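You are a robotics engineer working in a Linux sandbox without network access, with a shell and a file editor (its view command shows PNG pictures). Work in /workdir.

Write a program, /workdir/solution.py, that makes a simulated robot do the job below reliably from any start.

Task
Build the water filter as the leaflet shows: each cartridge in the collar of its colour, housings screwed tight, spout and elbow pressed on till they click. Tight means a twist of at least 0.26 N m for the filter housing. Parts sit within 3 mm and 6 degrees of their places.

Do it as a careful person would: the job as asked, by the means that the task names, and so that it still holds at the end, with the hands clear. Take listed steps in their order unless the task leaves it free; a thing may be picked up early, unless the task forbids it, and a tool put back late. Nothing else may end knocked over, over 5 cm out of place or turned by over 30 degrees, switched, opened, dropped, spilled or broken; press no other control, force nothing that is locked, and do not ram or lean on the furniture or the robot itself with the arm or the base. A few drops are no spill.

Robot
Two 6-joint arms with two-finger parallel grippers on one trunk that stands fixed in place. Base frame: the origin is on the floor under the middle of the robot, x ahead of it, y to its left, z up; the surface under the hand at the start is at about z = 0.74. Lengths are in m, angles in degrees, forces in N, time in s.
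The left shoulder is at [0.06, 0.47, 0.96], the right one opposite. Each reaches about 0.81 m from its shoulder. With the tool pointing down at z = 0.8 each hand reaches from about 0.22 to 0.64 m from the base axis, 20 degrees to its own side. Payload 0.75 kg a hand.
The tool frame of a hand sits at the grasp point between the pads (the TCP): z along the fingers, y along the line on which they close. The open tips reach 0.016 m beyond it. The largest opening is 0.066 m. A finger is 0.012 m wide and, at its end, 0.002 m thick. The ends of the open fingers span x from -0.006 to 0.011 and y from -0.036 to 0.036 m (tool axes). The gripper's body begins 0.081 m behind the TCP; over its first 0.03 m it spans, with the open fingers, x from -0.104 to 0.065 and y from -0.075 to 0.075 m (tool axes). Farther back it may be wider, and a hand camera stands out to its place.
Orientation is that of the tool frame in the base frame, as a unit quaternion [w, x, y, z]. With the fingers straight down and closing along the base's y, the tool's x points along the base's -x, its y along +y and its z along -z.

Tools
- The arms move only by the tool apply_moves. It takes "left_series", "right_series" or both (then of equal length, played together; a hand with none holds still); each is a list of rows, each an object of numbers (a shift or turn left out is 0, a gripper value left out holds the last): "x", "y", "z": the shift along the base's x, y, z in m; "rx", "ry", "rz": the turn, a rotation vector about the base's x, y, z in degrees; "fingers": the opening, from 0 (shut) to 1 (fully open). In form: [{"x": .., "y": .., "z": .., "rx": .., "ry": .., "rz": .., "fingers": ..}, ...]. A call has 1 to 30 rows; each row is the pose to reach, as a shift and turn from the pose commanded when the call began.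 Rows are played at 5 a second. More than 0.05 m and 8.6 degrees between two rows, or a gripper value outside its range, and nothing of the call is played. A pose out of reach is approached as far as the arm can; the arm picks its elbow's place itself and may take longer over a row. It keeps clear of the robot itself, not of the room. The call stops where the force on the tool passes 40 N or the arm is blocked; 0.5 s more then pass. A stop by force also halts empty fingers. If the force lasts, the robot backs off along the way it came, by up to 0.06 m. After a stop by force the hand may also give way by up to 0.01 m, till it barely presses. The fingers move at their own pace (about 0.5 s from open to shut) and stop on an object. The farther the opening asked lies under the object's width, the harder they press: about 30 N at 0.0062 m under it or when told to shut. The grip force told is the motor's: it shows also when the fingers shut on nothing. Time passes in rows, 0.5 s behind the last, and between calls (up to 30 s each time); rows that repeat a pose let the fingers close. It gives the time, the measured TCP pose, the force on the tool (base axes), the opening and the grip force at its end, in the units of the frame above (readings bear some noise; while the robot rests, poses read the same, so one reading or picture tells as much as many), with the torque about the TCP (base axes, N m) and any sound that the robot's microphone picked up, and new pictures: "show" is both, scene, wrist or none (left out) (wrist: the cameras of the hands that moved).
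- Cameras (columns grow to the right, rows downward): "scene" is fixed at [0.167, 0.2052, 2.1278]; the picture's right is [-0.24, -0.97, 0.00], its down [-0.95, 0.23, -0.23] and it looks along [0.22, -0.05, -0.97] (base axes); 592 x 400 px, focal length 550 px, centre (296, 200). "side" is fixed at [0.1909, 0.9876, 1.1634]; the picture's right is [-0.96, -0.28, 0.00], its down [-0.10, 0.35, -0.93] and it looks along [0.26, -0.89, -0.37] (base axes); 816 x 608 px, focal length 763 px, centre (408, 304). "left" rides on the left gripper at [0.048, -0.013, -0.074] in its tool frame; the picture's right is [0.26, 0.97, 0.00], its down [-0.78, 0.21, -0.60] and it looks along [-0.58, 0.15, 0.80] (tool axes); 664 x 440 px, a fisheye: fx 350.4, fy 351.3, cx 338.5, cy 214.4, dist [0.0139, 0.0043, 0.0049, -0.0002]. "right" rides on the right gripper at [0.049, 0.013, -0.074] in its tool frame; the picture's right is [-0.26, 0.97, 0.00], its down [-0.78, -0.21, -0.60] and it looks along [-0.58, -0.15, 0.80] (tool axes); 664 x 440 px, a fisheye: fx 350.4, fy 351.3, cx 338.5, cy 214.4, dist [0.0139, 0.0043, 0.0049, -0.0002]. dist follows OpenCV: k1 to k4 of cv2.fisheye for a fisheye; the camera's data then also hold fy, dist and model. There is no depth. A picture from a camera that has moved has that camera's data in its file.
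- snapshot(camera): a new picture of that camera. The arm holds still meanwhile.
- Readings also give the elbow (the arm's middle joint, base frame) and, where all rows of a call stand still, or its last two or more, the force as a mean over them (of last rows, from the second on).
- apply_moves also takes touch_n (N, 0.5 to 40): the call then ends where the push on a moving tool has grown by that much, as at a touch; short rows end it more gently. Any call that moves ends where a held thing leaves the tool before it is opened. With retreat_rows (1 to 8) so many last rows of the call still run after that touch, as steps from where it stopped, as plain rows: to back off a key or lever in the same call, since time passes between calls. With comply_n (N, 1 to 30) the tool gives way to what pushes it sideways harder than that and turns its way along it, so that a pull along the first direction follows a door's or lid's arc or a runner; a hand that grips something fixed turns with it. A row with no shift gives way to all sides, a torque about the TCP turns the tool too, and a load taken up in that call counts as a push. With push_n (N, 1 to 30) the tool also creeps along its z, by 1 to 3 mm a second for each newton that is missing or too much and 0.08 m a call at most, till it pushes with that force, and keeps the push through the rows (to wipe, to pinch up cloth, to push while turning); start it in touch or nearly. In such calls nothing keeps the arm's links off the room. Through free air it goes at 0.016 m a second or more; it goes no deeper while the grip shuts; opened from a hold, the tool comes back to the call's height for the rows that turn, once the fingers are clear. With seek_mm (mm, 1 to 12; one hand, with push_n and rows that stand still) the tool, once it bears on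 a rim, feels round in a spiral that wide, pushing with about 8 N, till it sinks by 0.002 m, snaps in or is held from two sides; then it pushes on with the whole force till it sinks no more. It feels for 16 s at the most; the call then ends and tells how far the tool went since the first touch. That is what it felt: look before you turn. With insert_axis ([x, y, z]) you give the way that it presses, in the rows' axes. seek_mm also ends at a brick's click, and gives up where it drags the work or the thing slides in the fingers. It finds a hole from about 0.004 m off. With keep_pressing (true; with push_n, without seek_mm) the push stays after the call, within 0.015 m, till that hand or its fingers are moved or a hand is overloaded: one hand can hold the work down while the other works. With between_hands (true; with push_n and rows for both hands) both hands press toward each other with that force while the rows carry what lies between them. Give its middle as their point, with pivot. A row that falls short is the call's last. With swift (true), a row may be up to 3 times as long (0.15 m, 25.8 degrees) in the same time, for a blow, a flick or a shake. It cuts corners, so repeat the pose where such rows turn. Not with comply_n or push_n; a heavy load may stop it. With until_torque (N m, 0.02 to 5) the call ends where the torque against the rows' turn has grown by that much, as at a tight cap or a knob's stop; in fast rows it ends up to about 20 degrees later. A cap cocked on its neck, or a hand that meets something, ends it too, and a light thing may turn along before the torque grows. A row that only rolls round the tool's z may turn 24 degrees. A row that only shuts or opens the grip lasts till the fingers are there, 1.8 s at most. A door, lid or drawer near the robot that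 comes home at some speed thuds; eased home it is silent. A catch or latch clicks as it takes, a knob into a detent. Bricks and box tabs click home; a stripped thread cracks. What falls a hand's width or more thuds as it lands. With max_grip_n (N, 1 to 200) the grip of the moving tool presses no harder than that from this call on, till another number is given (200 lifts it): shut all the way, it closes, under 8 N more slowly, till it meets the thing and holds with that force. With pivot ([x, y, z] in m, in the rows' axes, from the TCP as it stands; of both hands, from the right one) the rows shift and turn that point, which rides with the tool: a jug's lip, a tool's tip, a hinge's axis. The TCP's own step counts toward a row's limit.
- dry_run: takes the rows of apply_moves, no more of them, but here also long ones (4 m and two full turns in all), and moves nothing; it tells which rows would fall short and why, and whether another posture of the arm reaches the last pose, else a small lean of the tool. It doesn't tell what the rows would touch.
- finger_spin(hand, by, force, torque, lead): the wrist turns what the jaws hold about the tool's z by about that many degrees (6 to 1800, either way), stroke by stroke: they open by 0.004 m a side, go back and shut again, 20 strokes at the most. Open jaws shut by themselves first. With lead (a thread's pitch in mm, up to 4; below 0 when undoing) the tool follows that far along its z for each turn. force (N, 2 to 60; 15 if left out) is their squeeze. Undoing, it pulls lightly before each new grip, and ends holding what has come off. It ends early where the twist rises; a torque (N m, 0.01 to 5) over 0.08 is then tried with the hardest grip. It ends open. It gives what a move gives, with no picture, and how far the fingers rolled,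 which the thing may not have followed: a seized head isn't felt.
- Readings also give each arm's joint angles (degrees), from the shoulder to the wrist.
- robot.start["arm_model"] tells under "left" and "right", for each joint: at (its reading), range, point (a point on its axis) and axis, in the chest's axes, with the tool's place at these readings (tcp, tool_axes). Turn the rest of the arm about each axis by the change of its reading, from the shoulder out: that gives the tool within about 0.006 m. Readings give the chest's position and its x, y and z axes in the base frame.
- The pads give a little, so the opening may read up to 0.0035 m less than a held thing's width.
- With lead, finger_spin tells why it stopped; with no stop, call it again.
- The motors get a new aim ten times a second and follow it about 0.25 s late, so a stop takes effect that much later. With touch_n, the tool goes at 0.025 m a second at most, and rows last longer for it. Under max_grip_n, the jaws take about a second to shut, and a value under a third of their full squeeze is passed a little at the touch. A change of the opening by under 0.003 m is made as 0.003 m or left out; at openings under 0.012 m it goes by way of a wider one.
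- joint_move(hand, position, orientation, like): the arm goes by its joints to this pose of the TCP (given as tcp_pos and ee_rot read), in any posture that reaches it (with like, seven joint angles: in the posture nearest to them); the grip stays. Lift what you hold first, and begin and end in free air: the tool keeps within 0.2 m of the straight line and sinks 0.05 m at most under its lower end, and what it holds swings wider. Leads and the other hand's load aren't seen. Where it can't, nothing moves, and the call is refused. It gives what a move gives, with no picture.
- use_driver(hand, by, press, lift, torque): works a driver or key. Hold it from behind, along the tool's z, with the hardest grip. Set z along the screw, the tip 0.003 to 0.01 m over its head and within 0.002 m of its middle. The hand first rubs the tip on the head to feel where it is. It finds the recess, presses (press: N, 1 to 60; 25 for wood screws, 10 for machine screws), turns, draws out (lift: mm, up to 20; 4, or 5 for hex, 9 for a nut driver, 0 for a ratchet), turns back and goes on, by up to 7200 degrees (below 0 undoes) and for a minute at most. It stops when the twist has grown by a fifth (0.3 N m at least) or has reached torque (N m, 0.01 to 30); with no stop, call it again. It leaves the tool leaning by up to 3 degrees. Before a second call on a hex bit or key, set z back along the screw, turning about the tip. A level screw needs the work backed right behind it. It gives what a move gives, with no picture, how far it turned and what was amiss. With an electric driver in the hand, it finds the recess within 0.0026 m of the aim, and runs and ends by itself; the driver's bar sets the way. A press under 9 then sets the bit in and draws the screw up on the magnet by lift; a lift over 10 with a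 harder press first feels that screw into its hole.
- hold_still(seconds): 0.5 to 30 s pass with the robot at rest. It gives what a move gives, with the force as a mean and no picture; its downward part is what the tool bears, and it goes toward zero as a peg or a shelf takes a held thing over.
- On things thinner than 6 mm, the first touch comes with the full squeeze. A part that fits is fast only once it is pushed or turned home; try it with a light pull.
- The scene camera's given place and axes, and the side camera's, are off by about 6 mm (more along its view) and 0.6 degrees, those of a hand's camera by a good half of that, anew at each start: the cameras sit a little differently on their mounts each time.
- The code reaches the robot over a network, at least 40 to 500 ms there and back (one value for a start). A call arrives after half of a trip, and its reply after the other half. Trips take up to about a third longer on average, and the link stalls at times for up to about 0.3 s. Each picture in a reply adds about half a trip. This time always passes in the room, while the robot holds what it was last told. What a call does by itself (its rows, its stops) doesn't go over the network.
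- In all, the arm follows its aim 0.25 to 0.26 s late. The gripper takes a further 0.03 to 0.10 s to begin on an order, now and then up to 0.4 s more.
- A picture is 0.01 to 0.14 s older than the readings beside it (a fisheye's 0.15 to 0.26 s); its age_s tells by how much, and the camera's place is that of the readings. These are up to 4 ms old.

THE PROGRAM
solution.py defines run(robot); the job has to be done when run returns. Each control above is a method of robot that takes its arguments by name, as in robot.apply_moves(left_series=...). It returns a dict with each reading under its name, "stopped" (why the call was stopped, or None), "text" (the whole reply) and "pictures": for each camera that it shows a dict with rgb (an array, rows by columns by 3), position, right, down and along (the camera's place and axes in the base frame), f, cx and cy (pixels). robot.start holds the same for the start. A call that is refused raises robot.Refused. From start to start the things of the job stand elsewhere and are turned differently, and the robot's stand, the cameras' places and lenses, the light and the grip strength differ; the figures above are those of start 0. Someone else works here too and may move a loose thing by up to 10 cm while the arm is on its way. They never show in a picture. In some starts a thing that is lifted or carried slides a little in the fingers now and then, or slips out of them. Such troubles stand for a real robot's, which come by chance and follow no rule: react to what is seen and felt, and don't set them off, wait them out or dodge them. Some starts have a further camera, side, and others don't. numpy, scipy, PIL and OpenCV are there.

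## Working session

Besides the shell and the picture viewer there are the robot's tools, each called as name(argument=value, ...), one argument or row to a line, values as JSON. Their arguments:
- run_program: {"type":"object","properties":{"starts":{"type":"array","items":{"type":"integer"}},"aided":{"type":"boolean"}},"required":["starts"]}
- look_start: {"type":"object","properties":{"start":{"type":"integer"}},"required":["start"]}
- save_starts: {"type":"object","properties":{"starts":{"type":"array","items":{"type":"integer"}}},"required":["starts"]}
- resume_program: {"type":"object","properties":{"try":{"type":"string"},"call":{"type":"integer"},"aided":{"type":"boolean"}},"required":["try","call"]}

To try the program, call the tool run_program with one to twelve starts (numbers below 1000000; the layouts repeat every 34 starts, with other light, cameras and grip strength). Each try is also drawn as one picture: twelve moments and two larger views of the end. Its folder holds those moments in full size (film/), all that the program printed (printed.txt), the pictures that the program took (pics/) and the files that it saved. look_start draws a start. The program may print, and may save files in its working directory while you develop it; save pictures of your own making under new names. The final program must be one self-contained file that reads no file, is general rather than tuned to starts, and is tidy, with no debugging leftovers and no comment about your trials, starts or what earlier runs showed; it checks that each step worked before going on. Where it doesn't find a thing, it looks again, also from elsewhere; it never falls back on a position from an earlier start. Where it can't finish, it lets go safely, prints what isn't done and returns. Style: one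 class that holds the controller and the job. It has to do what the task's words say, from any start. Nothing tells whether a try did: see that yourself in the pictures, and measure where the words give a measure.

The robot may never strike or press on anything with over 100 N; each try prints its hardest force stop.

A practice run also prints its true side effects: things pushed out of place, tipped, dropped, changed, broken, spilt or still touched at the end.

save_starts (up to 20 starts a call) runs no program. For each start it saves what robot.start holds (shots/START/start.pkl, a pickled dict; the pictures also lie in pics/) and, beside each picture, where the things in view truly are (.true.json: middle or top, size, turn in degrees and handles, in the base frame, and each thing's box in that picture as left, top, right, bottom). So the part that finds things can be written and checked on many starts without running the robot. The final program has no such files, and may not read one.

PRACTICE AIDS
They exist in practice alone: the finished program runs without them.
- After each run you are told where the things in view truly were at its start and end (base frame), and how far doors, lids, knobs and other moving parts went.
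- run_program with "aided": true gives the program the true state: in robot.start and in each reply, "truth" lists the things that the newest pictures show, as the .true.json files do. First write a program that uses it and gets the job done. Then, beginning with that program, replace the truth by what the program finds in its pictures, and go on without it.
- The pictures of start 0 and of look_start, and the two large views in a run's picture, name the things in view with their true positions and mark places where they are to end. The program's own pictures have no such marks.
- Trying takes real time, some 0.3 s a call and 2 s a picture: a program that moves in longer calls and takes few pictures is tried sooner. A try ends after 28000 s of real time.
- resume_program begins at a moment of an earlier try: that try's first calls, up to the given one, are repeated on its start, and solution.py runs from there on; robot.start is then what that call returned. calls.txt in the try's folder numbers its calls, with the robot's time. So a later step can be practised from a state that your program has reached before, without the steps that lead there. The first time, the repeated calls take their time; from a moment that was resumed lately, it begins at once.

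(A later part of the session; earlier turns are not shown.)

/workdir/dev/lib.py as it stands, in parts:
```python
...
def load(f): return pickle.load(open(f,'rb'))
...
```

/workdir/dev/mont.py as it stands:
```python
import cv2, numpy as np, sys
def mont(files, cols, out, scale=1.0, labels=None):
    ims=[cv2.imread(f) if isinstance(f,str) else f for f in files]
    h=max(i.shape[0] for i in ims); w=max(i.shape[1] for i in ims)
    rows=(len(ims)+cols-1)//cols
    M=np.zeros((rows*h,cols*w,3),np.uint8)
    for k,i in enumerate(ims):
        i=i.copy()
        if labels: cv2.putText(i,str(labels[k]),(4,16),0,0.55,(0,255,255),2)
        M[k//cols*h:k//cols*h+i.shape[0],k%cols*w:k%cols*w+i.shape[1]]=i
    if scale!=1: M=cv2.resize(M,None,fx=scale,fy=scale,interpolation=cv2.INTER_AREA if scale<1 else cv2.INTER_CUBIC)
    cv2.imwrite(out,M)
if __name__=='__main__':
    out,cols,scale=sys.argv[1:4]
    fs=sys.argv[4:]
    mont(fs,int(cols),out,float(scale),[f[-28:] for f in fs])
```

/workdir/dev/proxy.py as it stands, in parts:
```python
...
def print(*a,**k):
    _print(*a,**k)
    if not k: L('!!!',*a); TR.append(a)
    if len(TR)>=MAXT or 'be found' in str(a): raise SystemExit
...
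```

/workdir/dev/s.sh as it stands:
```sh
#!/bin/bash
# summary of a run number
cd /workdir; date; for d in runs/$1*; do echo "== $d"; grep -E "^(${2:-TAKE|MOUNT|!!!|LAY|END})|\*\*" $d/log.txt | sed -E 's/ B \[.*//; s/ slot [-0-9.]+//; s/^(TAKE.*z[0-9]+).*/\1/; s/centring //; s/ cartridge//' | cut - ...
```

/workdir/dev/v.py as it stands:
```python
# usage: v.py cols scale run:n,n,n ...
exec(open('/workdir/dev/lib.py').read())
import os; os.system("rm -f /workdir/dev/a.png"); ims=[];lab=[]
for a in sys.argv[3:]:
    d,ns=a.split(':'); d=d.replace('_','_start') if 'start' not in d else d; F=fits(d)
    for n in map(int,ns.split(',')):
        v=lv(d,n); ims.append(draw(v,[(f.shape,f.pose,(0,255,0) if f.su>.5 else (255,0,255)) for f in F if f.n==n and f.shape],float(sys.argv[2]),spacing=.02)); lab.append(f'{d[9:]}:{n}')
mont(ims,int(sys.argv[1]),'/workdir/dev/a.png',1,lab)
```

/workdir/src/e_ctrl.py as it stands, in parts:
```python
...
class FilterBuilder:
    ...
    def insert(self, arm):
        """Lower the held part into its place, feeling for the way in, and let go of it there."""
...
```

```bash
cd /workdir && dev/s.sh 022
```

```text
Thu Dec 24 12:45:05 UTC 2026
== runs/022_start1
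TAKE seal left tilt -12 z8
MOUNT seal True [-0.4 -0.1 0.3 0.2 0.6 -90. ] true [0.1 0.1] foot 26 yaw 208 tilt 0 err [-0.4 -0.2 0.3]
TAKE seal left tilt -12 z8
MOUNT seal True [0.9 -0.8 -2.7 1.2 -0.4 14.7] true [-0.1 -1.1] foot 26 yaw 35 tilt 0 err [1. 0.3 -2.7]
TAKE seal left tilt -32 z9
MOUNT seal True [-0.7 -0.9 -1.2 2.1 -0.4 75.1] true [-1. -1.] foot 26 yaw -4 tilt 0 err [0.4 -0. -1.2]
TAKE orange left tilt 24 z90
MOUNT orange True [0.1 -0.1 -0.2 -0.1 0. 120.2] true [0. -0.9] foot 26 yaw 179 tilt 0 err [0.1 0.8 0.3]
TAKE black left tilt 0 z90
MOUNT black True [0.2 -0.8 -0.1 -0.7 0.7 179.9] true [-1. -1.] foot 26 yaw 23 tilt 0 err [0.8 0.6 0.4]
TAKE yellow left tilt 12 z90
MOUNT yellow True [1.3 -0.1 0.2 -0.9 -0.1 120.2] true [-0.1 -0.1] foot 26 yaw 68 tilt 0 err [0.7 0.4 0.7]
TAKE ring left tilt 12 z8
MOUNT ring True [0.7 0.7 -0. -1.3 -0.3 164.9] true [-0. 0.9] foot 126 yaw 250 tilt 0 err [0.6 -0.2 -0. ]
TAKE ring left tilt 0 z7
MOUNT ring True [-0.6 -1.3 1.1 -2.8 0.9 45.1] true [-1. -1.] foot 126 yaw -9 tilt 0 err [0.4 -0.1 1.1]
TAKE ring right tilt 0 z7
MOUNT ring True [1.2 0.1 0.6 -4.7 -1.3 104.9] true [0.1 0.1] foot 126 yaw 99 tilt 0 err [0.7 0.1 0.6]
TAKE housing right tilt 35 z107
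MOUNT housing True [0.4 -1. 5.8 0.1 -0.1 90.2] true [0. 0.] foot 37 yaw -39 tilt 0 err [0.3 -1.1 1.3]
TAKE housing left tilt 0 z107
MOUNT housing True [-0. -0.2 6.8 0.3 -0.1 90.2] true [0. 0.] foot 37 yaw -39 tilt 0 err [0.1 -0.5 2.3]
c[275] l 30 0.35 t531 21.8s [386.6 72.7 887.8] F [-3. 5. -2.] Mz -0.33 w54.3/25 ** stopped in row 20 (left hand): the torque grew by the amount asked; the commanded pose 
MOUNT housing True [-0.5 -0.1 2.2 0. 0. -125.1] true [0. 0.] foot 32 yaw -47 tilt 0 err [-0.5 -0.1 2.7]
TAKE housing left tilt -12 z107
MOUNT housing True [0.1 -0. 6.6 0. 0. -164.8] true [-0.1 -1.1] foot 37 yaw -83 tilt 0 err [0.2 1.1 2.1]
TAKE housing left tilt 0 z107
MOUNT housing True [0.4 0. 6.5 -0.2 0.1 -164.8] true [-0.1 -1.1] foot 37 yaw -83 tilt 0 err [0.6 1.1 2. ]
c[330] l 30 0.35 t654 25.5s [386.9 155.4 887.7] F [3. -1. 2.] Mz -0.48 w54.6/24 ** stopped in row 24 (left hand): the torque grew by the amount asked; the commanded pose 
MOUNT housing True [0.3 -0.3 1.2 -0.1 -0.1 -32.2] true [-0.1 -0.1] foot 32 yaw 268 tilt 0 err [0.2 -0.1 1.7]
TAKE housing right tilt 12 z107
MOUNT housing True [-0.7 -1. 6.4 0.3 -0.1 89.7] true [0.1 1.1] foot 37 yaw -80 tilt 0 err [-0.7 -2.4 1.9]
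TAKE housing right tilt 12 z107
MOUNT housing True [0.1 0.1 5.5 -0. -0.1 89.7] true [0.1 1.1] foot 37 yaw -80 tilt 0 err [-0.1 -1. 1. ]
c[402] r 30 0.35 t793 17.7s [393.4 -12.3 889.7] F [3. 7. 3.] Mz -0.69 w54.6/24 ** stopped in row 18 (right hand): the torque grew by the amount asked; the commanded pose 
MOUNT housing True [0.2 -1.3 2. -0. -0. 13.6] true [0.1 1.1] foot 32 yaw -88 tilt 0 err [0.1 -2.5 2.5]
TAKE spout right tilt -2 z44
LAY [547.6 -219.6 750.8]
TAKE spout right tilt 28 z80
!!! Trying again: the spout isn't where it was.
MOUNT spout False [150.2 146.2 -18.6 111.7 27.6 -111.5] true [67.7 129.7] foot -7 yaw 29 tilt 93 err [2.4 1.7 2.3]
TAKE spout right tilt 30 z80
MOUNT spout False [-3.2 -1.8 2.3 -0.2 0.1 -149.7] true [-14. 26.5] foot 28 yaw 209 tilt 3 err [-1.4 -7.1 2. ]
!!! CRASH eck_mounted
 t=time.time(); r=_search(view,shape,*a,**k); L('S',getattr(view,'n','scene'),shname(shape),*['%.2f %s'%(s,(p[:2,3]/MM).round()) for s,p in r],'%.1fs'%(time.time()-t)); r
END real 1719
== runs/022_start2
TAKE seal left tilt -12 z8
MOUNT seal True [1.4 -0.2 -1.5 0.2 -1.5 45.1] true [0.9 -0.2] foot 26 yaw -46 tilt 0 err [0.4 -0.1 -1.5]
TAKE seal left tilt -32 z9
MOUNT seal True [-0.5 -0.9 1.5 -3.1 0.3 -75.2] true [-0. -1.9] foot 26 yaw 205 tilt 0 err [-0.4 1. 1.5]
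TAKE seal left tilt -12 z8
MOUNT seal True [0.5 -0.8 -0.3 0.2 -0.2 29.8] true [1. -1.] foot 26 yaw -77 tilt 0 err [-0.5 0.2 -0.3]
TAKE yellow left tilt 0 z90
MOUNT yellow False [-0.4 -0.7 -0.6 -0.1 -0. 60.1] true [-74.3 79.5] foot -8 yaw 262 tilt 90 err [73.8 -80.1 59.9]
!!! Trying again: the yellow isn't in its place.
MOUNT yellow False [-0.5 -0.3 -0.5 -0.1 -0. 60.1] true [-74.3 79.5] foot -8 yaw 262 tilt 90 err [73.8 -79.7 60. ]
TAKE black left tilt 12 z90
MOUNT black True [-0.2 1.1 -0.1 0.4 -0.2 59.9] true [0. -0.] foot 26 yaw -54 tilt 0 err [-0.1 0.7 0.4]
TAKE orange left tilt 24 z90
MOUNT orange True [-0.2 -0.1 -0.2 -0.3 0.4 0.4] true [0.1 0.1] foot 26 yaw 254 tilt 0 err [0.1 0.1 0.3]
TAKE housing left tilt 12 z107
LAY [490. 380. 740.]
TAKE housing left tilt 24 z107
LAY [610. 220. 740.]
TAKE yellow left tilt 29 z90
MOUNT yellow True [0.7 0.4 -0.2 0.1 0.2 0.2] true [1. 0.8] foot 26 yaw 61 tilt 0 err [-0.1 -0.6 0.3]
TAKE ring left tilt 0 z7
MOUNT ring True [0.2 -0.4 0.6 -1.2 0.8 135.2] true [1. -0.] foot 126 yaw -72 tilt 0 err [-0.8 -0.2 0.6]
TAKE ring left tilt 0 z7
MOUNT ring True [0.4 -0.5 0.4 -0.6 1.5 90.2] true [0.9 -0.2] foot 126 yaw -12 tilt 0 err [-0.5 -0.2 0.4]
TAKE ring right tilt 24 z9
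MOUNT ring True [-0.5 -0.6 0.3 -0.4 -0.9 -164.8] true [0.1 0.1] foot 126 yaw 79 tilt 0 err [-0.5 -0.6 0.3]
TAKE housing left tilt 12 z107
MOUNT housing True [0. -0.9 6. 0.1 -0.3 75.6] true [0. -0.] foot 37 yaw -40 tilt 0 err [-0.1 -1.1 1.5]
TAKE housing left tilt 0 z107
MOUNT housing True [0.2 0. 7.1 0.4 0.1 75.6] true [0. -0.] foot 37 yaw -40 tilt 0 err [0.5 -0.2 2.6]
c[327] l 30 0.35 t719 20.4s [456.7 101.1 887.2] F [-2. 3. -2.] Mz -0.45 w55.0/33 ** stopped in row 18 (left hand): the torque grew by the amount asked; the commanded pose
MOUNT housing True [-0.4 -0.1 2.4 0.2 -0.4 -135. ] true [0. -0.] foot 32 yaw -49 tilt 0 err [-0.6 0.1 2.9]
TAKE housing left tilt 45 z107
MOUNT housing True [-0.5 0.6 4.8 0. -0.1 75.4] true [0. -0.9] foot 37 yaw -51 tilt 0 err [-0.6 1.3 0.3]
TAKE housing left tilt 12 z107
MOUNT housing True [0.5 -1. 6.4 0.2 -0.3 75.4] true [0. -0.9] foot 37 yaw -51 tilt 0 err [0.4 -0.5 1.9]
c[483] l 30 0.35 t987 7.7s [463.9 20.6 883.1] F [-11. 14. -0.] Mz -0.51 w54.8/33 ** stopped in row 4 (left hand): the torque grew by the amount asked; the commanded pose 
MOUNT housing True [0.4 -1.6 1.3 -0. -0.3 67.1] true [0. 0.6] foot 32 yaw -57 tilt 0 err [0.2 -2.3 1.8]
TAKE housing right tilt 0 z107
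LAY [330. 20. 740.]
TAKE housing left tilt 12 z107
MOUNT housing True [-1.8 -1. 6.5 0.3 0.1 105.4] true [-0. -0.6] foot 37 yaw 215 tilt 0 err [-1.5 -0.5 2. ]
TAKE housing left tilt 0 z107
MOUNT housing True [0.5 -0.1 6.2 0.3 0.2 105.4] true [-0. -0.6] foot 37 yaw 215 tilt 0 err [0.8 0.5 1.7]
c[558] l 30 0.35 t1169 14.8s [453.9 183.3 888.4] F [2. -2. 1.] Mz -0.19 w55.0/33 ** stopped in row 19 (left hand): the torque grew by the amount asked; the commanded pose
MOUNT housing True [0.1 0.1 1.9 0. -0.3 -105.4] true [-0. -0.6] foot 32 yaw 206 tilt 0 err [-0.1 0.9 2.4]
TAKE spout right tilt -15 z80
MOUNT spout False [0.1 0.1 0.7 0.2 -0.1 90. ] true [29.1 4. ] foot 28 yaw 96 tilt 3 err [-4.2 -4.1 0.4]
!!! CRASH eck_mounted
 t=time.time(); r=_search(view,shape,*a,**k); L('S',getattr(view,'n','scene'),shname(shape),*['%.2f %s'%(s,(p[:2,3]/MM).round()) for s,p in r],'%.1fs'%(time.time()-t)); r
END real 2178
== runs/022_start3
TAKE seal left tilt 12 z8
MOUNT seal True [-0.2 -2. 1.7 -1.2 1.8 75.2] true [-0.9 -1.1] foot 26 yaw 98 tilt 0 err [0.7 -0.8 1.7]
TAKE seal left tilt -12 z8
MOUNT seal True [-0.1 -1.4 0.9 -3. 1.3 89.9] true [-0.4 -0.6] foot 26 yaw 41 tilt 0 err [0.3 -0.6 0.9]
TAKE seal left tilt 12 z8
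MOUNT seal True [-0.6 -0.9 -0.5 -0.1 -0.3 89.9] true [-0.5 -0.5] foot 26 yaw -48 tilt 0 err [-0.1 -0.4 -0.5]
TAKE yellow left tilt 12 z90
MOUNT yellow True [0.4 1.2 -0.2 0.3 0.6 -164.9] true [0.5 0.5] foot 26 yaw 264 tilt 0 err [-0.3 0.3 0.3]
TAKE orange left tilt 12 z90
MOUNT orange True [0. -0.7 -1.5 0.2 0. 30.1] true [-0.5 -0.5] foot 26 yaw 180 tilt 0 err [0.6 -0.3 -1. ]
TAKE black left tilt 45 z90
MOUNT black True [0.2 0.7 0.2 0.2 -0.3 105.2] true [-0.1 1. ] foot 26 yaw 77 tilt 0 err [0.2 -0.6 0.7]
TAKE ring left tilt 12 z8
MOUNT ring True [-0.7 -0. 0.2 -0.9 2.2 90. ] true [-1.1 0.9] foot 126 yaw 81 tilt 0 err [0.4 -0.7 0.2]
TAKE ring left tilt 24 z9
MOUNT ring True [-0.3 -0.1 -0.9 0.1 1.2 89.8] true [-0.5 -0.5] foot 126 yaw 207 tilt 0 err [0.3 0.4 -0.9]
TAKE spout right tilt 20 z80
!!! Trying again: the spout has shifted.
TAKE ring right tilt 12 z8
LAY [330. -60. 740.]
TAKE ring left tilt 12 z8
MOUNT ring True [-0.7 -0.9 0.2 -0.7 0.8 75.1] true [-0.5 0.4] foot 126 yaw 207 tilt 0 err [-0.2 -1.2 0.2]
TAKE housing left tilt 24 z107
!!! Trying again: the housing isn't where it was.
MOUNT housing False [-97.7 151. -31.5 -0.1 -0.3 96.1] true [-97.7 149.2] foot 0 yaw 240 tilt 0 err [-0.3 1.7 1. ]
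TAKE housing left tilt 35 z107
MOUNT housing True [0.4 0.2 4.2 -0. -0.1 15. ] true [-0.5 -0.5] foot 37 yaw 159 tilt 0 err [0.8 0.7 -0.3]
TAKE housing left tilt -0 z107
MOUNT housing True [-0.2 -0.5 5.8 -0. 0.2 15. ] true [-0.5 -0.5] foot 37 yaw 159 tilt 0 err [0.6 0. 1.3]
c[285] l 30 0.35 t569 24.8s [436.6 70.4 886.8] F [-4. 6. -1.] Mz -0.8 w54.3/28 ** stopped in row 23 (left hand): the torque grew by the amount asked; the commanded pose i
MOUNT housing True [-0.4 -0.1 1.1 -0.2 0.1 152.1] true [-0.5 -0.5] foot 32 yaw 148 tilt 0 err [-0. 0.5 1.6]
TAKE housing right tilt 0 z107
LAY [330. -100. 740.]
TAKE housing left tilt -12 z107
MOUNT housing True [0.8 -0.5 7.2 0.1 0. 30.2] true [-0.5 0.4] foot 37 yaw -67 tilt 0 err [1.4 -1. 2.7]
TAKE housing left tilt 0 z107
MOUNT housing True [2.1 -0.9 6.9 0.1 0.2 30.2] true [-0.5 0.4] foot 37 yaw -67 tilt 0 err [2.8 -1.3 2.4]
c[372] l 30 0.35 t744 24.4s [453.4 229.8 889.3] F [-8. 6. -3.] Mz -0.71 w54.3/30 ** stopped in row 20 (left hand): the torque grew by the amount asked; the commanded pose
MOUNT housing True [-0.1 -0.7 2.1 -0.1 -0.2 174.9] true [-0.5 0.4] foot 32 yaw -77 tilt 0 err [0.4 -1.2 2.6]
TAKE housing right tilt 35 z107
LAY [330. 180. 740.]
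TAKE housing left tilt 0 z107
MOUNT housing True [-0. -0.1 5.9 -0. -0.1 165. ] true [0. 0.] foot 37 yaw 190 tilt 0 err [-0.1 -0.1 1.4]
TAKE housing left tilt 0 z107
MOUNT housing True [0.2 -0.5 5.6 0.3 0.1 165. ] true [0. 0.] foot 37 yaw 190 tilt 0 err [0.4 -0.5 1.1]
c[447] l 30 0.35 t900 22.0s [443.4 149.7 887. ] F [1. 2. 0.] Mz -0.71 w54.3/31 ** stopped in row 19 (left hand): the torque grew by the amount asked; the commanded pose i
MOUNT housing True [-0.1 -0. 1.7 -0. -0. -48.3] true [0. 0.] foot 32 yaw 180 tilt 0 err [-0.2 0. 2.2]
TAKE spout right tilt 42 z80
MOUNT spout False [-0.8 0.7 2.8 0.2 -0.4 120.5] true [27.9 9.9] foot 28 yaw 112 tilt 4 err [-7.5 2.7 2.6]
!!! CRASH eck_mounted
 t=time.time(); r=_search(view,shape,*a,**k); L('S',getattr(view,'n','scene'),shname(shape),*['%.2f %s'%(s,(p[:2,3]/MM).round()) for s,p in r],'%.1fs'%(time.time()-t)); r
END real 1805
```

```bash
cd /workdir && tail -22 runs/022_start2/log.txt | cut -c1-200; grep -n "TAKE yellow" runs/022_start2/log.txt; awk '/TAKE yellow/{c++} c==1' runs/022_start2/log.txt | head -50 | cut -c1-170
```

```text
c[624] snap right 2.7s
F 624 ? 0.79 [-0.1 -0.6 -0.8 0. -0.1 -0. ]
MOUNT spout False [0.1 0.1 0.7 0.2 -0.1 90. ] true [29.1 4. ] foot 28 yaw 96 tilt 3 err [-4.2 -4.1 0.4] B [0.458, 0.104] -89.0
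!!! CRASH eck_mounted
 if not self.in_place(self.look(arm), part):
 ~~~~~~~~~~~~~^^^^^^^^^^^^^^^^^^^^^^
 File "solution.py", line 1456, in in_place
 try: return super().in_place(view,part)
 ~~~~~~~~~~~~~~~~^^^^^^^^^^^
 File "solution.py", line 1017, in in_place
 (_, start), = search(view, part.shape, turns(120), seat[:3, 3], MM / 2, part.margin, MM)
 ~~~~~~^^^^^^^^^^^^^^^^^^^^^^^^^^^^^^^^^^^^^^^^^^^^^^^^^^^^^^^^^^^^^^^^^^^^
 File "solution.py", line 1415, in search
 t=time.time(); r=_search(view,shape,*a,**k); L('S',getattr(view,'n','scene'),shname(shape),*['%.2f %s'%(s,(p[:2,3]/MM).round()) for s,p in r],'%.1fs'%(time.time()-t)); return r
 ~~~~~~~^^^^^^^^^^^^^^^^^^^
 File "solution.py", line 337, in search
 for _ in range(count):
 ~~~~~^^^^^^^
TypeError: 'float' object cannot be interpreted as an integer

STATE 624 real 2178
END real 2178
242:TAKE yellow cartridge left slot -0.082 tilt 0 z90 [-17. 55. -36. 0. 71. -17.]
385:TAKE yellow cartridge left slot -0.082 tilt 29 z90 [-11. 50. -5. -43. 36. 123.]
TAKE yellow cartridge left slot -0.082 tilt 0 z90 [-17. 55. -36. 0. 71. -17.]
c[115] l 30 t289 8.4s [566.8 302.2 901.3] F [-13. 4. -1.] Mz -0.08 w62.2/0
c[116] l 4 t291 2.4s [571.9 318.5 888.1] F [-0. -1. 2.] Mz -0.02 w62.2/0
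c[117] snap left 2.6s
S 117 yellow 0.74 [569. 319.] 0.0s
F 117 yellow 0.96 [0.5 -1.8 -0.9 -0. -0.1 0. ]
c[118] l 6 t294 3.2s [571.3 315. 838.4] F [-2. -0. 2.] Mz 0.07 w62.2/0
c[119] l 1 t295 1.5s [572.8 318.9 838.2] F [-2. -1. 1.] Mz 0.12 w62.2/0
go 2 [0.4 0.9 0.4 0.1 0.1 -0.1]
c[120] l 1 200 t296 3.1s [572.8 319.1 838. ] F [-4. 1. 4.] Mz -0.07 w38.6/33
TOOK w38.6 true [-129. 117.4] foot 0 yaw 176 tilt 0 err [-0.8 -0.8 -1.4] B [0.459, 0.104] -88.0
c[121] l 16 t301 10.8s [460.7 182.2 898.2] F [1. -0. 3.] Mz 0.02 w38.6/33
c[122] snap left 2.9s
F 122 yellow 0.96 [0.1 -0.1 -1.1 0.6 -0.2 -0. ]
F 122 ? 0.87 [0. 0.9 0.1 0. -0. -0.1]
c[123] l 4 t303 3.5s [460.3 181.3 887.7] F [1. -2. 3.] Mz 0.15 w38.6/33
c[124] l 1 t304 1.4s [460. 183.4 885.5] F [1. -1. 3.] Mz 0.07 w38.6/33
go 2 [-0.4 0.3 -0.4 0.2 -0.1 -0.2]
c[125] l 5 t306 2.9s [460.2 183.7 873.9] F [1. -1. 3.] Mz 0.0 w38.6/33
c[126] l 3 t308 2.7s [460.1 183.9 863.3] F [5. -4. 8.] Mz -0.08 w38.6/32
c[127] l 1 200 t310 3.3s [460.3 184. 863.5] F [-3. 2. 0.] Mz -0.07 w61.7/0
c[128] l 5 t312 3.7s [460.9 183. 914.7] F [2. -2. -4.] Mz -0.1 w61.7/0
c[129] snap left 2.3s
F 129 ? 0.93 [0.1 -0.1 0.1 0. -0. -0. ]
F 129 yellow 0.00 [-0. 0. -0. 0. 0. 0.]
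MOUNT yellow cartridge False [-0.4 -0.7 -0.6 -0.1 -0. 60.1] true [-74.3 79.5] foot -8 yaw 262 tilt 90 err [73.8 -80.1 59.9] B [0.459, 0.104] -88.0
!!! Trying again: the yellow cartridge isn't in its place.
STATE 129 real 496
c[130] l 8 t315 3.1s [388. 223.4 987.2] F [7. -6. 0.] Mz 0.12 w65.7/0
c[131] snap left 2.1s
F 131 ? 0.91 [-0.3 -0.1 0. 0. 0. 0. ]
F 131 yellow 0.41 [1.2 0.7 0.6 -1. 0.5 -0. ]
MOUNT yellow cartridge False [-0.5 -0.3 -0.5 -0.1 -0. 60.1] true [-74.3 79.5] foot -8 yaw 262 tilt 90 err [73.8 -79.7 60. ] B [0.459, 0.104] -88.0
S 131 yellow 0.78 [533. 206.] 0.41 [472. 192.] 1.8s
F 131 yellow 0.78 [-0.2 -0.5 1.2 0. -0. -7. ]
FOUND yellow cartridge [526.2 206.2 761.6] [0.1 1. 0. ] true [-74.3 79.5] foot -8 yaw 262 tilt 90 err [0.2 -1.1 0.6] B [0.459, 0.104] -88.0
TAKE black cartridge left slot 0.0 tilt 12 z90 [-11. 42. -12. 10. 51. -47.]
c[132] l 11 t321 6.8s [544.7 395. 889.7] F [1. -0. 4.] Mz -0.08 w61.7/0
c[133] snap left 2.1s
S 133 black 0.35 [552. 398.] 0.0s
F 133 black 0.89 [-1. 0.3 0.2 0.2 -0.1 0.1]
c[134] l 6 t324 2.4s [551.5 395.2 841.5] F [2. -2. 3.] Mz -0.03 w61.7/0
c[135] l 1 t325 1.0s [551.4 399.1 838.7] F [-1. -1. 3.] Mz 0.09 w61.7/0
c[136] l 1 t327 1.1s [551.3 399.3 838.2] F [-3. -0. 2.] Mz 0.08 w61.7/0
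c[137] l 1 t328 1.2s [553.1 399. 837.7] F [-2. 1. 3.] Mz -0.06 w61.7/0
c[138] l 4 t330 2.0s [551.7 396.9 840.4] F [0. -0. 4.] Mz -0.01 w61.7/0
c[139] l 1 t331 1.4s [551.2 398.3 839.5] F [-4. 1. 3.] Mz -0.08 w61.7/0
go 6 [-1.1 -0.3 -0.4 0.1 -0. -0.2]
c[140] l 1 200 t332 1.4s [550. 398.7 837.6] F [-6. 1. 2.] Mz -0.07 w38.6/33
TOOK w38.6 true [-292.6 102.3] foot 0 yaw -25 tilt 0 err [0.5 -1.3 -0.5] B [0.459, 0.104] -88.0
```

```bash
cd /workdir && python3 dev/v.py 2 1 022_2:122,129,131,624; ls runs/022_start2/film; sed -n 124,129p runs/022_start2/calls.txt; python3 - <<'E'
import pickle
for n in (117,122,129):
    t=pickle.load(open(f'/workdir/runs/022_start2/v{n}.pkl','rb'))['truth']
    print([x for x in t if 'sediment' in x['name']])
E
```

```text
00_0s.png
01_40s.png
02_88s.png
03_136s.png
04_212s.png
05_296s.png
06_459s.png
07_641s.png
08_837s.png
09_978s.png
10_1144s.png
11_1281s.png
124 304.4 s apply_moves
125 306.4 s apply_moves
126 307.8 s apply_moves
127 310.0 s apply_moves
128 311.9 s apply_moves
129 312.4 s snapshot
[{'name': 'sediment cartridge', 'centre': [0.568, 0.318, 0.795], 'size': [0.041, 0.041, 0.111], 'yaw': 88.0, 'tilt': 0, 'foot_top_z': [0.74, 0.851]}]
[{'name': 'sediment cartridge', 'centre': [0.457, 0.184, 0.856], 'size': [0.041, 0.041, 0.111], 'yaw': 60.0, 'tilt': 1, 'foot_top_z': [0.8, 0.912]}]
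[{'name': 'sediment cartridge', 'centre': [0.533, 0.263, 0.761], 'size': [0.041, 0.041, 0.111], 'yaw': 174.0, 'tilt': 90, 'foot_top_z': [0.732, 0.789]}]
```

View /workdir/dev/a.png

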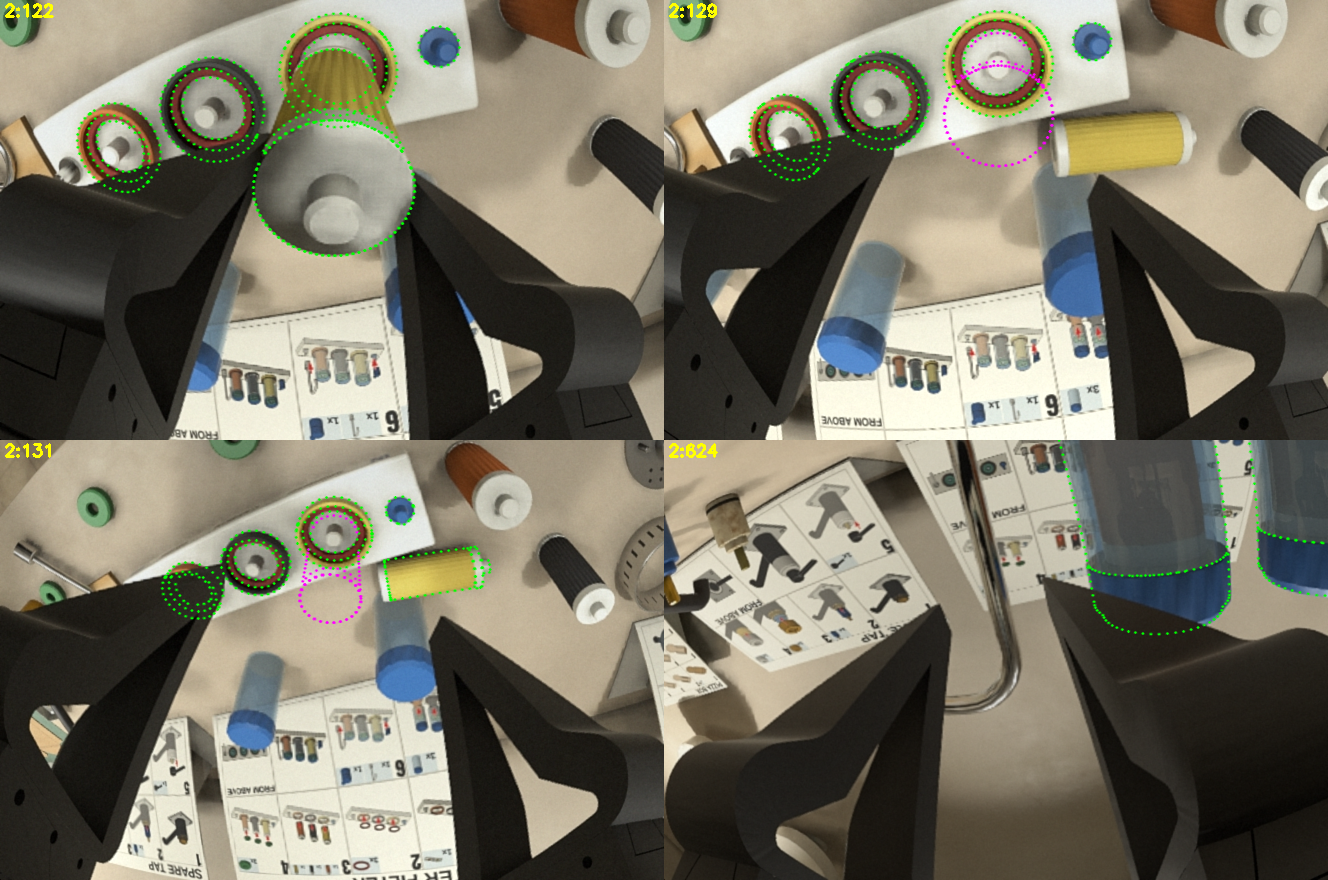

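```bash
cd /workdir && for s in 1 2 3; do awk '/torque grew/{f=1; printf "\n"} /^MOUNT/{f=0} f&&/^c\[/&&/Mz/{match($0,/Mz [-0-9.]+/); printf "%s ", substr($0,RSTART+3,RLENGTH-3)}' runs/022_start$s/log.txt; done; echo; awk '/TAKE housing/{c++} c==4' runs/022_start2/log.txt | grep -vE "^c\[[0-9]+\] l 1 t" | cut -c1-130 | head -70
```

```text
-0.33 0.72 0.14 -0.05 
-0.48 0.52 0.81 0.1 -0.02 
-0.69 0.7 -0.03 -0.08 
-0.45 0.79 0.1 -0.05 
-0.51 0.6 0.89 0.06 0.0 
-0.19 0.75 0.15 -0.02 
-0.8 0.45 0.85 0.09 -0.1 
-0.71 0.63 0.98 0.1 -0.05 
-0.71 0.66 0.98 0.14 -0.04 
TAKE housing left slot 0.0 tilt 0 z107 [-42. 53. -43. 0. 80. -120.]
c[295] l 14 t641 5.0s [458.3 106.7 944.1] F [-12. 11. -2.] Mz -0.12 w65.9/0
c[296] snap left 2.5s
F 296 ? 0.93 [-1. -0.2 -0.9 0.1 0.1 -0.2]
F 296 housing 0.73 [-0.1 -0.3 6.4 0.1 -0.2 -0. ]
F 296 housing 0.86 [-0.2 -0.5 2.1 0.2 -0.2 -0. ]
MOUNT housing True [0.2 0. 7.1 0.4 0.1 75.6] true [0. -0.] foot 37 yaw -40 tilt 0 err [0.5 -0.2 2.6] B [0.459, 0.104] -88.0
c[297] l 6 t644 3.1s [457.3 105.9 895.1] F [-3. 3. 2.] Mz 0.09 w65.9/0
c[301] l 4 t650 1.9s [457.3 104.1 896.7] F [1. -2. 4.] Mz 0.15 w65.9/0
c[305] l 4 t655 1.6s [458.3 103.8 896. ] F [-0. -1. 3.] Mz 0.11 w65.9/0
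go 10 [-0.2 -0.3 0.4 -0. 0.1 -0.1]
c[307] l 1 200 t658 3.4s [459.6 105.9 893.9] F [-6. 4. 1.] Mz 0.07 w55.0/34
TOOK w55.0 true [-0. -1.] foot 37 yaw -40 tilt 0 err [0.5 0.8 1.6] B [0.459, 0.104] -88.0
c[308] l 30 0.35 t665 20.0s [456.9 102.8 892. ] F [14. -12. 3.] Mz 0.14 w55.0/33
c[309] l 4 0.35 t667 5.7s [456.6 103.8 891.6] F [14. -13. 3.] Mz 0.16 w55.0/33
c[310] l 1 200 t668 4.5s [456.7 103.8 891.7] F [-3. 3. -0.] Mz -0.04 w65.9/0
c[311] l 30 t675 6.8s [461.1 105. 918.7] F [13. -12. 1.] Mz -0.08 w65.9/0
c[312] l 5 t677 2.5s [458.4 107.3 919.2] F [6. -7. -2.] Mz -0.1 w65.9/0
c[313] l 4 t679 2.3s [458.4 105.6 892.9] F [-5. 3. 1.] Mz 0.12 w65.9/0
go 3 [0.4 -0.4 -0.3 -0. -0. -0. ]
c[316] l 1 200 t683 4.2s [459.8 107.1 891.5] F [-6. 6. 1.] Mz 0.06 w54.6/34
c[317] l 30 0.35 t690 24.8s [456. 102.6 889.8] F [7. -6. -1.] Mz 0.17 w54.6/33
c[318] l 4 0.35 t692 7.2s [455.8 103.7 889.5] F [11. -12. 0.] Mz 0.17 w54.6/32
c[319] l 1 200 t694 4.0s [455.4 104.1 889.2] F [8. -9. 0.] Mz 0.03 w65.5/0
c[320] l 30 t700 8.3s [461.3 105.4 917.2] F [8. -9. -1.] Mz -0.09 w65.5/0
c[321] l 6 t703 2.4s [458.6 108.4 918.4] F [-2. 2. -4.] Mz -0.07 w65.5/0
c[322] l 5 t705 1.9s [459. 104.3 893. ] F [1. -2. 3.] Mz 0.12 w65.5/0
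go 3 [0.2 -0.1 -1. 0. -0.1 -0. ]
c[325] l 1 200 t709 5.3s [460.1 107.4 888.9] F [-4. 3. 1.] Mz 0.1 w55.0/33
c[326] l 22 0.35 t714 22.3s [459.8 100. 887.7] F [11. -10. 2.] Mz 0.14 w55.0/33
c[327] l 30 0.35 t719 20.4s [456.7 101.1 887.2] F [-2. 3. -2.] Mz -0.45 w55.0/33 ** stopped in row 18 (left hand): the torque grew
c[328] l 2 t720 5.1s [456.4 101.2 887.3] F [15. -15. -2.] Mz 0.79 w55.0/32
c[329] l 1 200 t722 3.5s [453.9 103.4 887.8] F [-2. 3. -4.] Mz 0.1 w65.9/0
c[330] l 5 t724 2.4s [455.3 101.9 943. ] F [1. 1. -5.] Mz -0.05 w65.9/0
c[331] snap left 2.3s
F 331 ? 0.85 [0.6 -1.1 -0.5 0. 0. 0.3]
F 331 housing 0.83 [0. 0.4 1.9 -0.2 0.1 0. ]
F 331 housing 0.86 [0.1 0.6 -2.6 -0.2 0.2 0. ]
MOUNT housing True [-0.4 -0.1 2.4 0.2 -0.4 -135. ] true [0. -0.] foot 32 yaw -49 tilt 0 err [-0.6 0.1 2.9] B [0.459, 0.104] -88.0
STATE 331 real 1200
```

```bash
cd /workdir && cat > solution.py <<'E'
def run(robot):
    def t(tag):
        r=robot.snapshot(camera='left'); print(tag,[(x['centre'],x['tilt']) for x in r['truth'] if 'sediment' in x['name']])
    t('held')
    r=robot.apply_moves(left_series=[{'fingers':62/66}],max_grip_n=200); t('opened '+str(r.get('heard')))
    for k in range(5):
        r=robot.apply_moves(left_series=[{'z':0.012}]); t('up '+str(r.get('heard')))
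E
```

```text
(no output)
```

resume_program(
  try="022_start2",
  call=126,
  aided=true,
)

```text
start 2: the program ran to its end; ended at 320 s after 13 calls; force stops 0; side effects: none; picture: runs/023_start2/film.png
truly, at the start (base frame, m): filter base middle [0.459, 0.104, 0.763], turned -88.0 degrees; housing seal middle [0.341, 0.406, 0.743], turned -105.0 degrees; sediment cartridge middle [0.568, 0.318, 0.795], turned 88.0 degrees; centring ring middle [0.343, 0.137, 0.746], turned -102.0 degrees; housing seal middle [0.324, 0.237, 0.743], turned -84.0 degrees; carbon cartridge middle [0.551, 0.399, 0.795], turned -113.0 degrees; centring ring middle [0.329, -0.042, 0.746], turned 153.0 degrees; housing seal middle [0.289, 0.325, 0.743], turned -88.0 degrees; resin cartridge middle [0.436, 0.317, 0.795], turned -106.0 degrees; centring ring middle [0.384, -0.214, 0.746], turned -116.0 degrees; filter housing middle [0.576, 0.214, 0.798], turned -114.0 degrees; filter housing middle [0.619, 0.019, 0.798], turned -121.0 degrees; filter housing middle [0.571, -0.21, 0.798], turned 109.0 degrees; inlet elbow middle [0.355, 0.314, 0.755], turned -53.0 degrees; swivel spout middle [0.381, -0.178, 0.752], turned 77.0 degrees; knurled clamp nut middle [0.393, -0.285, 0.753], turned -90.0 degrees
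truly, at the end (base frame, m): filter base middle [0.459, 0.104, 0.763], turned -88.0 degrees; housing seal middle [0.458, 0.103, 0.769], turned -165.0 degrees; sediment cartridge middle [0.456, 0.186, 0.821], turned 61.0 degrees; centring ring middle [0.343, 0.137, 0.746], turned -102.0 degrees; housing seal middle [0.46, 0.022, 0.769], turned 117.0 degrees; carbon cartridge middle [0.551, 0.399, 0.795], turned -113.0 degrees; centring ring middle [0.329, -0.042, 0.746], turned 153.0 degrees; housing seal middle [0.456, 0.185, 0.769], turned -134.0 degrees; resin cartridge middle [0.436, 0.317, 0.795], turned -106.0 degrees; centring ring middle [0.384, -0.214, 0.746], turned -116.0 degrees; filter housing middle [0.576, 0.214, 0.798], turned -114.0 degrees; filter housing middle [0.619, 0.019, 0.798], turned -121.0 degrees; filter housing middle [0.571, -0.21, 0.798], turned 109.0 degrees; inlet elbow middle [0.355, 0.314, 0.755], turned -53.0 degrees; swivel spout middle [0.381, -0.178, 0.752], turned 77.0 degrees; spout holder middle [0.448, -0.118, 0.751], turned -90.0 degrees
held [([0.456, 0.186, 0.822], 0)]
opened None [([0.46, 0.191, 0.825], 7)]
up None [([0.458, 0.193, 0.828], 8)]
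up None [([0.456, 0.186, 0.821], 0)]
up None [([0.456, 0.186, 0.821], 0)]
up None [([0.456, 0.186, 0.821], 0)]
up None [([0.456, 0.186, 0.821], 0)]
```

```bash
cd /workdir && cat > solution.py <<'E'
import pickle
def run(robot):
    def t(tag,r0=None):
        r=robot.snapshot(camera='left'); print(tag,[(x['centre'],x['tilt'],x['yaw']) for x in r['truth'] if 'sediment' in x['name'] or ('seal' in x['name'] and x['centre'][1]>.15)], r0 and (r0['left_contact_force'],r0['left_tcp_pos'],r0['left_grip_width']))
    t('held',robot.hold_still(seconds=2))
    for w in (38,42,50):
        r=robot.apply_moves(left_series=[{'fingers':w/66}],max_grip_n=200); t('opened',r)
    for k in range(4): t('wait')
E
```

```text
(no output)
```

resume_program(
  try="022_start2",
  call=126,
  aided=true,
)

```text
start 2: the program ran to its end; ended at 321 s after 12 calls; force stops 0; side effects: none; picture: runs/024_start2/film.png
truly, at the start (base frame, m): filter base middle [0.459, 0.104, 0.763], turned -88.0 degrees; housing seal middle [0.341, 0.406, 0.743], turned -105.0 degrees; sediment cartridge middle [0.568, 0.318, 0.795], turned 88.0 degrees; centring ring middle [0.343, 0.137, 0.746], turned -102.0 degrees; housing seal middle [0.324, 0.237, 0.743], turned -84.0 degrees; carbon cartridge middle [0.551, 0.399, 0.795], turned -113.0 degrees; centring ring middle [0.329, -0.042, 0.746], turned 153.0 degrees; housing seal middle [0.289, 0.325, 0.743], turned -88.0 degrees; resin cartridge middle [0.436, 0.317, 0.795], turned -106.0 degrees; centring ring middle [0.384, -0.214, 0.746], turned -116.0 degrees; filter housing middle [0.576, 0.214, 0.798], turned -114.0 degrees; filter housing middle [0.619, 0.019, 0.798], turned -121.0 degrees; filter housing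 middle [0.571, -0.21, 0.798], turned 109.0 degrees; inlet elbow middle [0.355, 0.314, 0.755], turned -53.0 degrees; swivel spout middle [0.381, -0.178, 0.752], turned 77.0 degrees; knurled clamp nut middle [0.393, -0.285, 0.753], turned -90.0 degrees
truly, at the end (base frame, m): filter base middle [0.459, 0.104, 0.763], turned -88.0 degrees; housing seal middle [0.458, 0.103, 0.769], turned -165.0 degrees; sediment cartridge middle [0.456, 0.186, 0.821], turned 60.0 degrees; centring ring middle [0.343, 0.137, 0.746], turned -102.0 degrees; housing seal middle [0.46, 0.022, 0.769], turned 117.0 degrees; carbon cartridge middle [0.551, 0.399, 0.795], turned -113.0 degrees; centring ring middle [0.329, -0.042, 0.746], turned 153.0 degrees; housing seal middle [0.456, 0.185, 0.769], turned -134.0 degrees; resin cartridge middle [0.436, 0.317, 0.795], turned -106.0 degrees; centring ring middle [0.384, -0.214, 0.746], turned -116.0 degrees; filter housing middle [0.576, 0.214, 0.798], turned -114.0 degrees; filter housing middle [0.619, 0.019, 0.798], turned -121.0 degrees; filter housing middle [0.571, -0.21, 0.798], turned 109.0 degrees; inlet elbow middle [0.355, 0.314, 0.755], turned -53.0 degrees; swivel spout middle [0.381, -0.178, 0.752], turned 77.0 degrees; spout holder middle [0.448, -0.118, 0.751], turned -90.0 degrees
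held [([0.456, 0.186, 0.822], 0, 60.0), ([0.456, 0.185, 0.769], 0, -134.0)] ([-1.8, 0.6, 4.8], [0.4603, 0.1839, 0.8636], 0.0386)
opened [([0.456, 0.185, 0.822], 0, 60.0), ([0.456, 0.185, 0.769], 0, -134.0)] ([2.9, -2.3, 0.6], [0.4604, 0.1834, 0.8637], 0.0393)
opened [([0.456, 0.186, 0.821], 0, 60.0), ([0.456, 0.185, 0.769], 0, -134.0)] ([2.9, -2.2, 0.3], [0.4605, 0.1838, 0.8636], 0.0422)
opened [([0.456, 0.186, 0.821], 0, 60.0), ([0.456, 0.185, 0.769], 0, -134.0)] ([2.9, -1.7, 0.3], [0.4607, 0.1839, 0.8635], 0.0504)
wait [([0.456, 0.186, 0.821], 0, 60.0), ([0.456, 0.185, 0.769], 0, -134.0)] None
wait [([0.456, 0.186, 0.821], 0, 60.0), ([0.456, 0.185, 0.769], 0, -134.0)] None
wait [([0.456, 0.186, 0.821], 0, 60.0), ([0.456, 0.185, 0.769], 0, -134.0)] None
wait [([0.456, 0.186, 0.821], 0, 60.0), ([0.456, 0.185, 0.769], 0, -134.0)] None
```

```bash
cd /workdir && cat > solution.py <<'E'
import pickle
def run(robot):
    def t(tag,r0=None):
        r=robot.snapshot(camera='left'); print(tag,*[(x['centre'],x['tilt']) for x in r['truth'] if 'sediment' in x['name']], r0 and (r0['left_contact_force'],r0['left_grip_width']))
    t('held',robot.hold_still(seconds=2))
    r=robot.apply_moves(left_series=[{'fingers':62/66}],max_grip_n=200); t('opened',r); t('w');t('w')
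    for dx,dy,dz in ((.003,0,-.003),(0,.003,-.003),(-.005,-.005,0),(0,0,.004)):
      robot.apply_moves(left_series=[{'fingers':0}],max_grip_n=200)
      r=robot.apply_moves(left_series=[dict(x=dx,y=dy,z=dz)]); t('held',r)
      r=robot.apply_moves(left_series=[{'fingers':62/66}],max_grip_n=200); t('opened',r)
E
```

```text
(no output)
```

resume_program(
  try="022_start2",
  call=126,
  aided=true,
)

```text
start 2: the program ran to its end; ended at 341 s after 26 calls; force stops 0; side effects: wf sediment is still touched; picture: runs/025_start2/film.png
truly, at the start (base frame, m): filter base middle [0.459, 0.104, 0.763], turned -88.0 degrees; housing seal middle [0.341, 0.406, 0.743], turned -105.0 degrees; sediment cartridge middle [0.568, 0.318, 0.795], turned 88.0 degrees; centring ring middle [0.343, 0.137, 0.746], turned -102.0 degrees; housing seal middle [0.324, 0.237, 0.743], turned -84.0 degrees; carbon cartridge middle [0.551, 0.399, 0.795], turned -113.0 degrees; centring ring middle [0.329, -0.042, 0.746], turned 153.0 degrees; housing seal middle [0.289, 0.325, 0.743], turned -88.0 degrees; resin cartridge middle [0.436, 0.317, 0.795], turned -106.0 degrees; centring ring middle [0.384, -0.214, 0.746], turned -116.0 degrees; filter housing middle [0.576, 0.214, 0.798], turned -114.0 degrees; filter housing middle [0.619, 0.019, 0.798], turned -121.0 degrees; filter housing middle [0.571, -0.21, 0.798], turned 109.0 degrees; inlet elbow middle [0.355, 0.314, 0.755], turned -53.0 degrees; swivel spout middle [0.381, -0.178, 0.752], turned 77.0 degrees; knurled clamp nut middle [0.393, -0.285, 0.753], turned -90.0 degrees
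truly, at the end (base frame, m): filter base middle [0.459, 0.104, 0.763], turned -88.0 degrees; housing seal middle [0.458, 0.103, 0.769], turned -165.0 degrees; sediment cartridge middle [0.459, 0.191, 0.824], turned 61.0 degrees; centring ring middle [0.343, 0.137, 0.746], turned -102.0 degrees; housing seal middle [0.46, 0.022, 0.769], turned 117.0 degrees; carbon cartridge middle [0.551, 0.399, 0.795], turned -113.0 degrees; centring ring middle [0.329, -0.042, 0.746], turned 153.0 degrees; housing seal middle [0.456, 0.185, 0.769], turned -134.0 degrees; resin cartridge middle [0.436, 0.317, 0.795], turned -106.0 degrees; centring ring middle [0.384, -0.214, 0.746], turned -116.0 degrees; filter housing middle [0.576, 0.214, 0.798], turned -114.0 degrees; filter housing middle [0.619, 0.019, 0.798], turned -121.0 degrees; filter housing middle [0.571, -0.21, 0.798], turned 109.0 degrees; inlet elbow middle [0.355, 0.314, 0.755], turned -53.0 degrees; swivel spout middle [0.381, -0.178, 0.752], turned 77.0 degrees; spout holder middle [0.448, -0.118, 0.751], turned -90.0 degrees
held ([0.456, 0.186, 0.822], 0) ([-1.8, 0.6, 4.8], 0.0386)
opened ([0.459, 0.191, 0.824], 7) ([2.8, -2.3, 0.3], 0.0617)
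w ([0.459, 0.191, 0.824], 7) None
w ([0.459, 0.191, 0.824], 7) None
held ([0.457, 0.186, 0.822], 1) ([-9.4, 5.9, 8.2], 0.0386)
opened ([0.457, 0.186, 0.821], 0) ([-1.6, 2.4, 0.2], 0.0615)
held ([0.457, 0.185, 0.821], 0) ([1.5, -3.5, 14.2], 0.0386)
opened ([0.46, 0.191, 0.824], 7) ([-2.1, 1.1, -0.3], 0.0615)
held ([0.456, 0.185, 0.822], 0) ([5.4, -3.3, 13.3], 0.0386)
opened ([0.457, 0.185, 0.821], 0) ([-2.6, 1.9, -0.6], 0.0615)
held ([0.457, 0.185, 0.822], 0) ([-1.0, 1.2, 4.3], 0.0386)
opened ([0.459, 0.191, 0.824], 7) ([-1.2, 1.7, -0.4], 0.0615)
```

```bash
cd /workdir && cat > solution.py <<'E'
import pickle
def run(robot):
    def t():
        r=robot.snapshot(camera='left'); return [x['tilt'] for x in r['truth'] if 'sediment' in x['name']][0]
    for name,f,ws in (('grad',200,(40,43,62)),('sudden',200,(62,)),('grad1',200,(41,62)),('soft',15,(62,))):
      o=[]
      for dx,dy,dz in ((0,0,0),(.001,0,-.001),(0,.001,-.001),(-.001,-.001,.002),(0,0,0),(0,0,0)):
        r=robot.apply_moves(left_series=[{'fingers':0},dict(x=dx,y=dy,z=dz)],max_grip_n=f)
        robot.apply_moves(left_series=[{'fingers':w/66} for w in ws]); o.append(t())
      print(name,o,r['left_grip_width'])
E
```

```text
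(no output)
```

resume_program(
  try="022_start2",
  call=126,
  aided=true,
)

```text
start 2: the program ran to its end; ended at 422 s after 72 calls; force stops 0; side effects: none; picture: runs/026_start2/film.png
truly, at the start (base frame, m): filter base middle [0.459, 0.104, 0.763], turned -88.0 degrees; housing seal middle [0.341, 0.406, 0.743], turned -105.0 degrees; sediment cartridge middle [0.568, 0.318, 0.795], turned 88.0 degrees; centring ring middle [0.343, 0.137, 0.746], turned -102.0 degrees; housing seal middle [0.324, 0.237, 0.743], turned -84.0 degrees; carbon cartridge middle [0.551, 0.399, 0.795], turned -113.0 degrees; centring ring middle [0.329, -0.042, 0.746], turned 153.0 degrees; housing seal middle [0.289, 0.325, 0.743], turned -88.0 degrees; resin cartridge middle [0.436, 0.317, 0.795], turned -106.0 degrees; centring ring middle [0.384, -0.214, 0.746], turned -116.0 degrees; filter housing middle [0.576, 0.214, 0.798], turned -114.0 degrees; filter housing middle [0.619, 0.019, 0.798], turned -121.0 degrees; filter housing middle [0.571, -0.21, 0.798], turned 109.0 degrees; inlet elbow middle [0.355, 0.314, 0.755], turned -53.0 degrees; swivel spout middle [0.381, -0.178, 0.752], turned 77.0 degrees; knurled clamp nut middle [0.393, -0.285, 0.753], turned -90.0 degrees
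truly, at the end (base frame, m): filter base middle [0.459, 0.104, 0.763], turned -88.0 degrees; housing seal middle [0.458, 0.103, 0.769], turned -165.0 degrees; sediment cartridge middle [0.456, 0.186, 0.821], turned 58.0 degrees; centring ring middle [0.343, 0.137, 0.746], turned -102.0 degrees; housing seal middle [0.46, 0.022, 0.769], turned 117.0 degrees; carbon cartridge middle [0.551, 0.399, 0.795], turned -113.0 degrees; centring ring middle [0.329, -0.042, 0.746], turned 153.0 degrees; housing seal middle [0.456, 0.185, 0.769], turned -134.0 degrees; resin cartridge middle [0.436, 0.317, 0.795], turned -106.0 degrees; centring ring middle [0.384, -0.214, 0.746], turned -116.0 degrees; filter housing middle [0.576, 0.214, 0.798], turned -114.0 degrees; filter housing middle [0.619, 0.019, 0.798], turned -121.0 degrees; filter housing middle [0.571, -0.21, 0.798], turned 109.0 degrees; inlet elbow middle [0.355, 0.314, 0.755], turned -53.0 degrees; swivel spout middle [0.381, -0.178, 0.752], turned 77.0 degrees; spout holder middle [0.448, -0.118, 0.751], turned -90.0 degrees
grad [7, 0, 0, 0, 0, 0] 0.0386
sudden [0, 0, 0, 0, 0, 0] 0.0386
grad1 [0, 0, 0, 0, 0, 0] 0.0384
soft [0, 0, 0, 0, 0, 0] 0.0389
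```

```bash
cd /workdir && ls runs/025_start2/pics | head -20; python3 - <<'E'
import cv2,glob,sys
sys.path.insert(0,'dev')
from mont import mont
f=sorted(glob.glob('runs/025_start2/pics/*left.png')); print(len(f))
mont([cv2.imread(x) for x in (f[-2],f[-1])],2,'dev/a.png',1,['held','opened'])
E
```

```text
159_left.json
159_left.png
161_left.json
161_left.png
162_left.json
162_left.png
163_left.json
163_left.png
166_left.json
166_left.png
168_left.json
168_left.png
172_left.json
172_left.png
174_left.json
174_left.png
177_left.json
177_left.png
179_left.json
179_left.png
12
```

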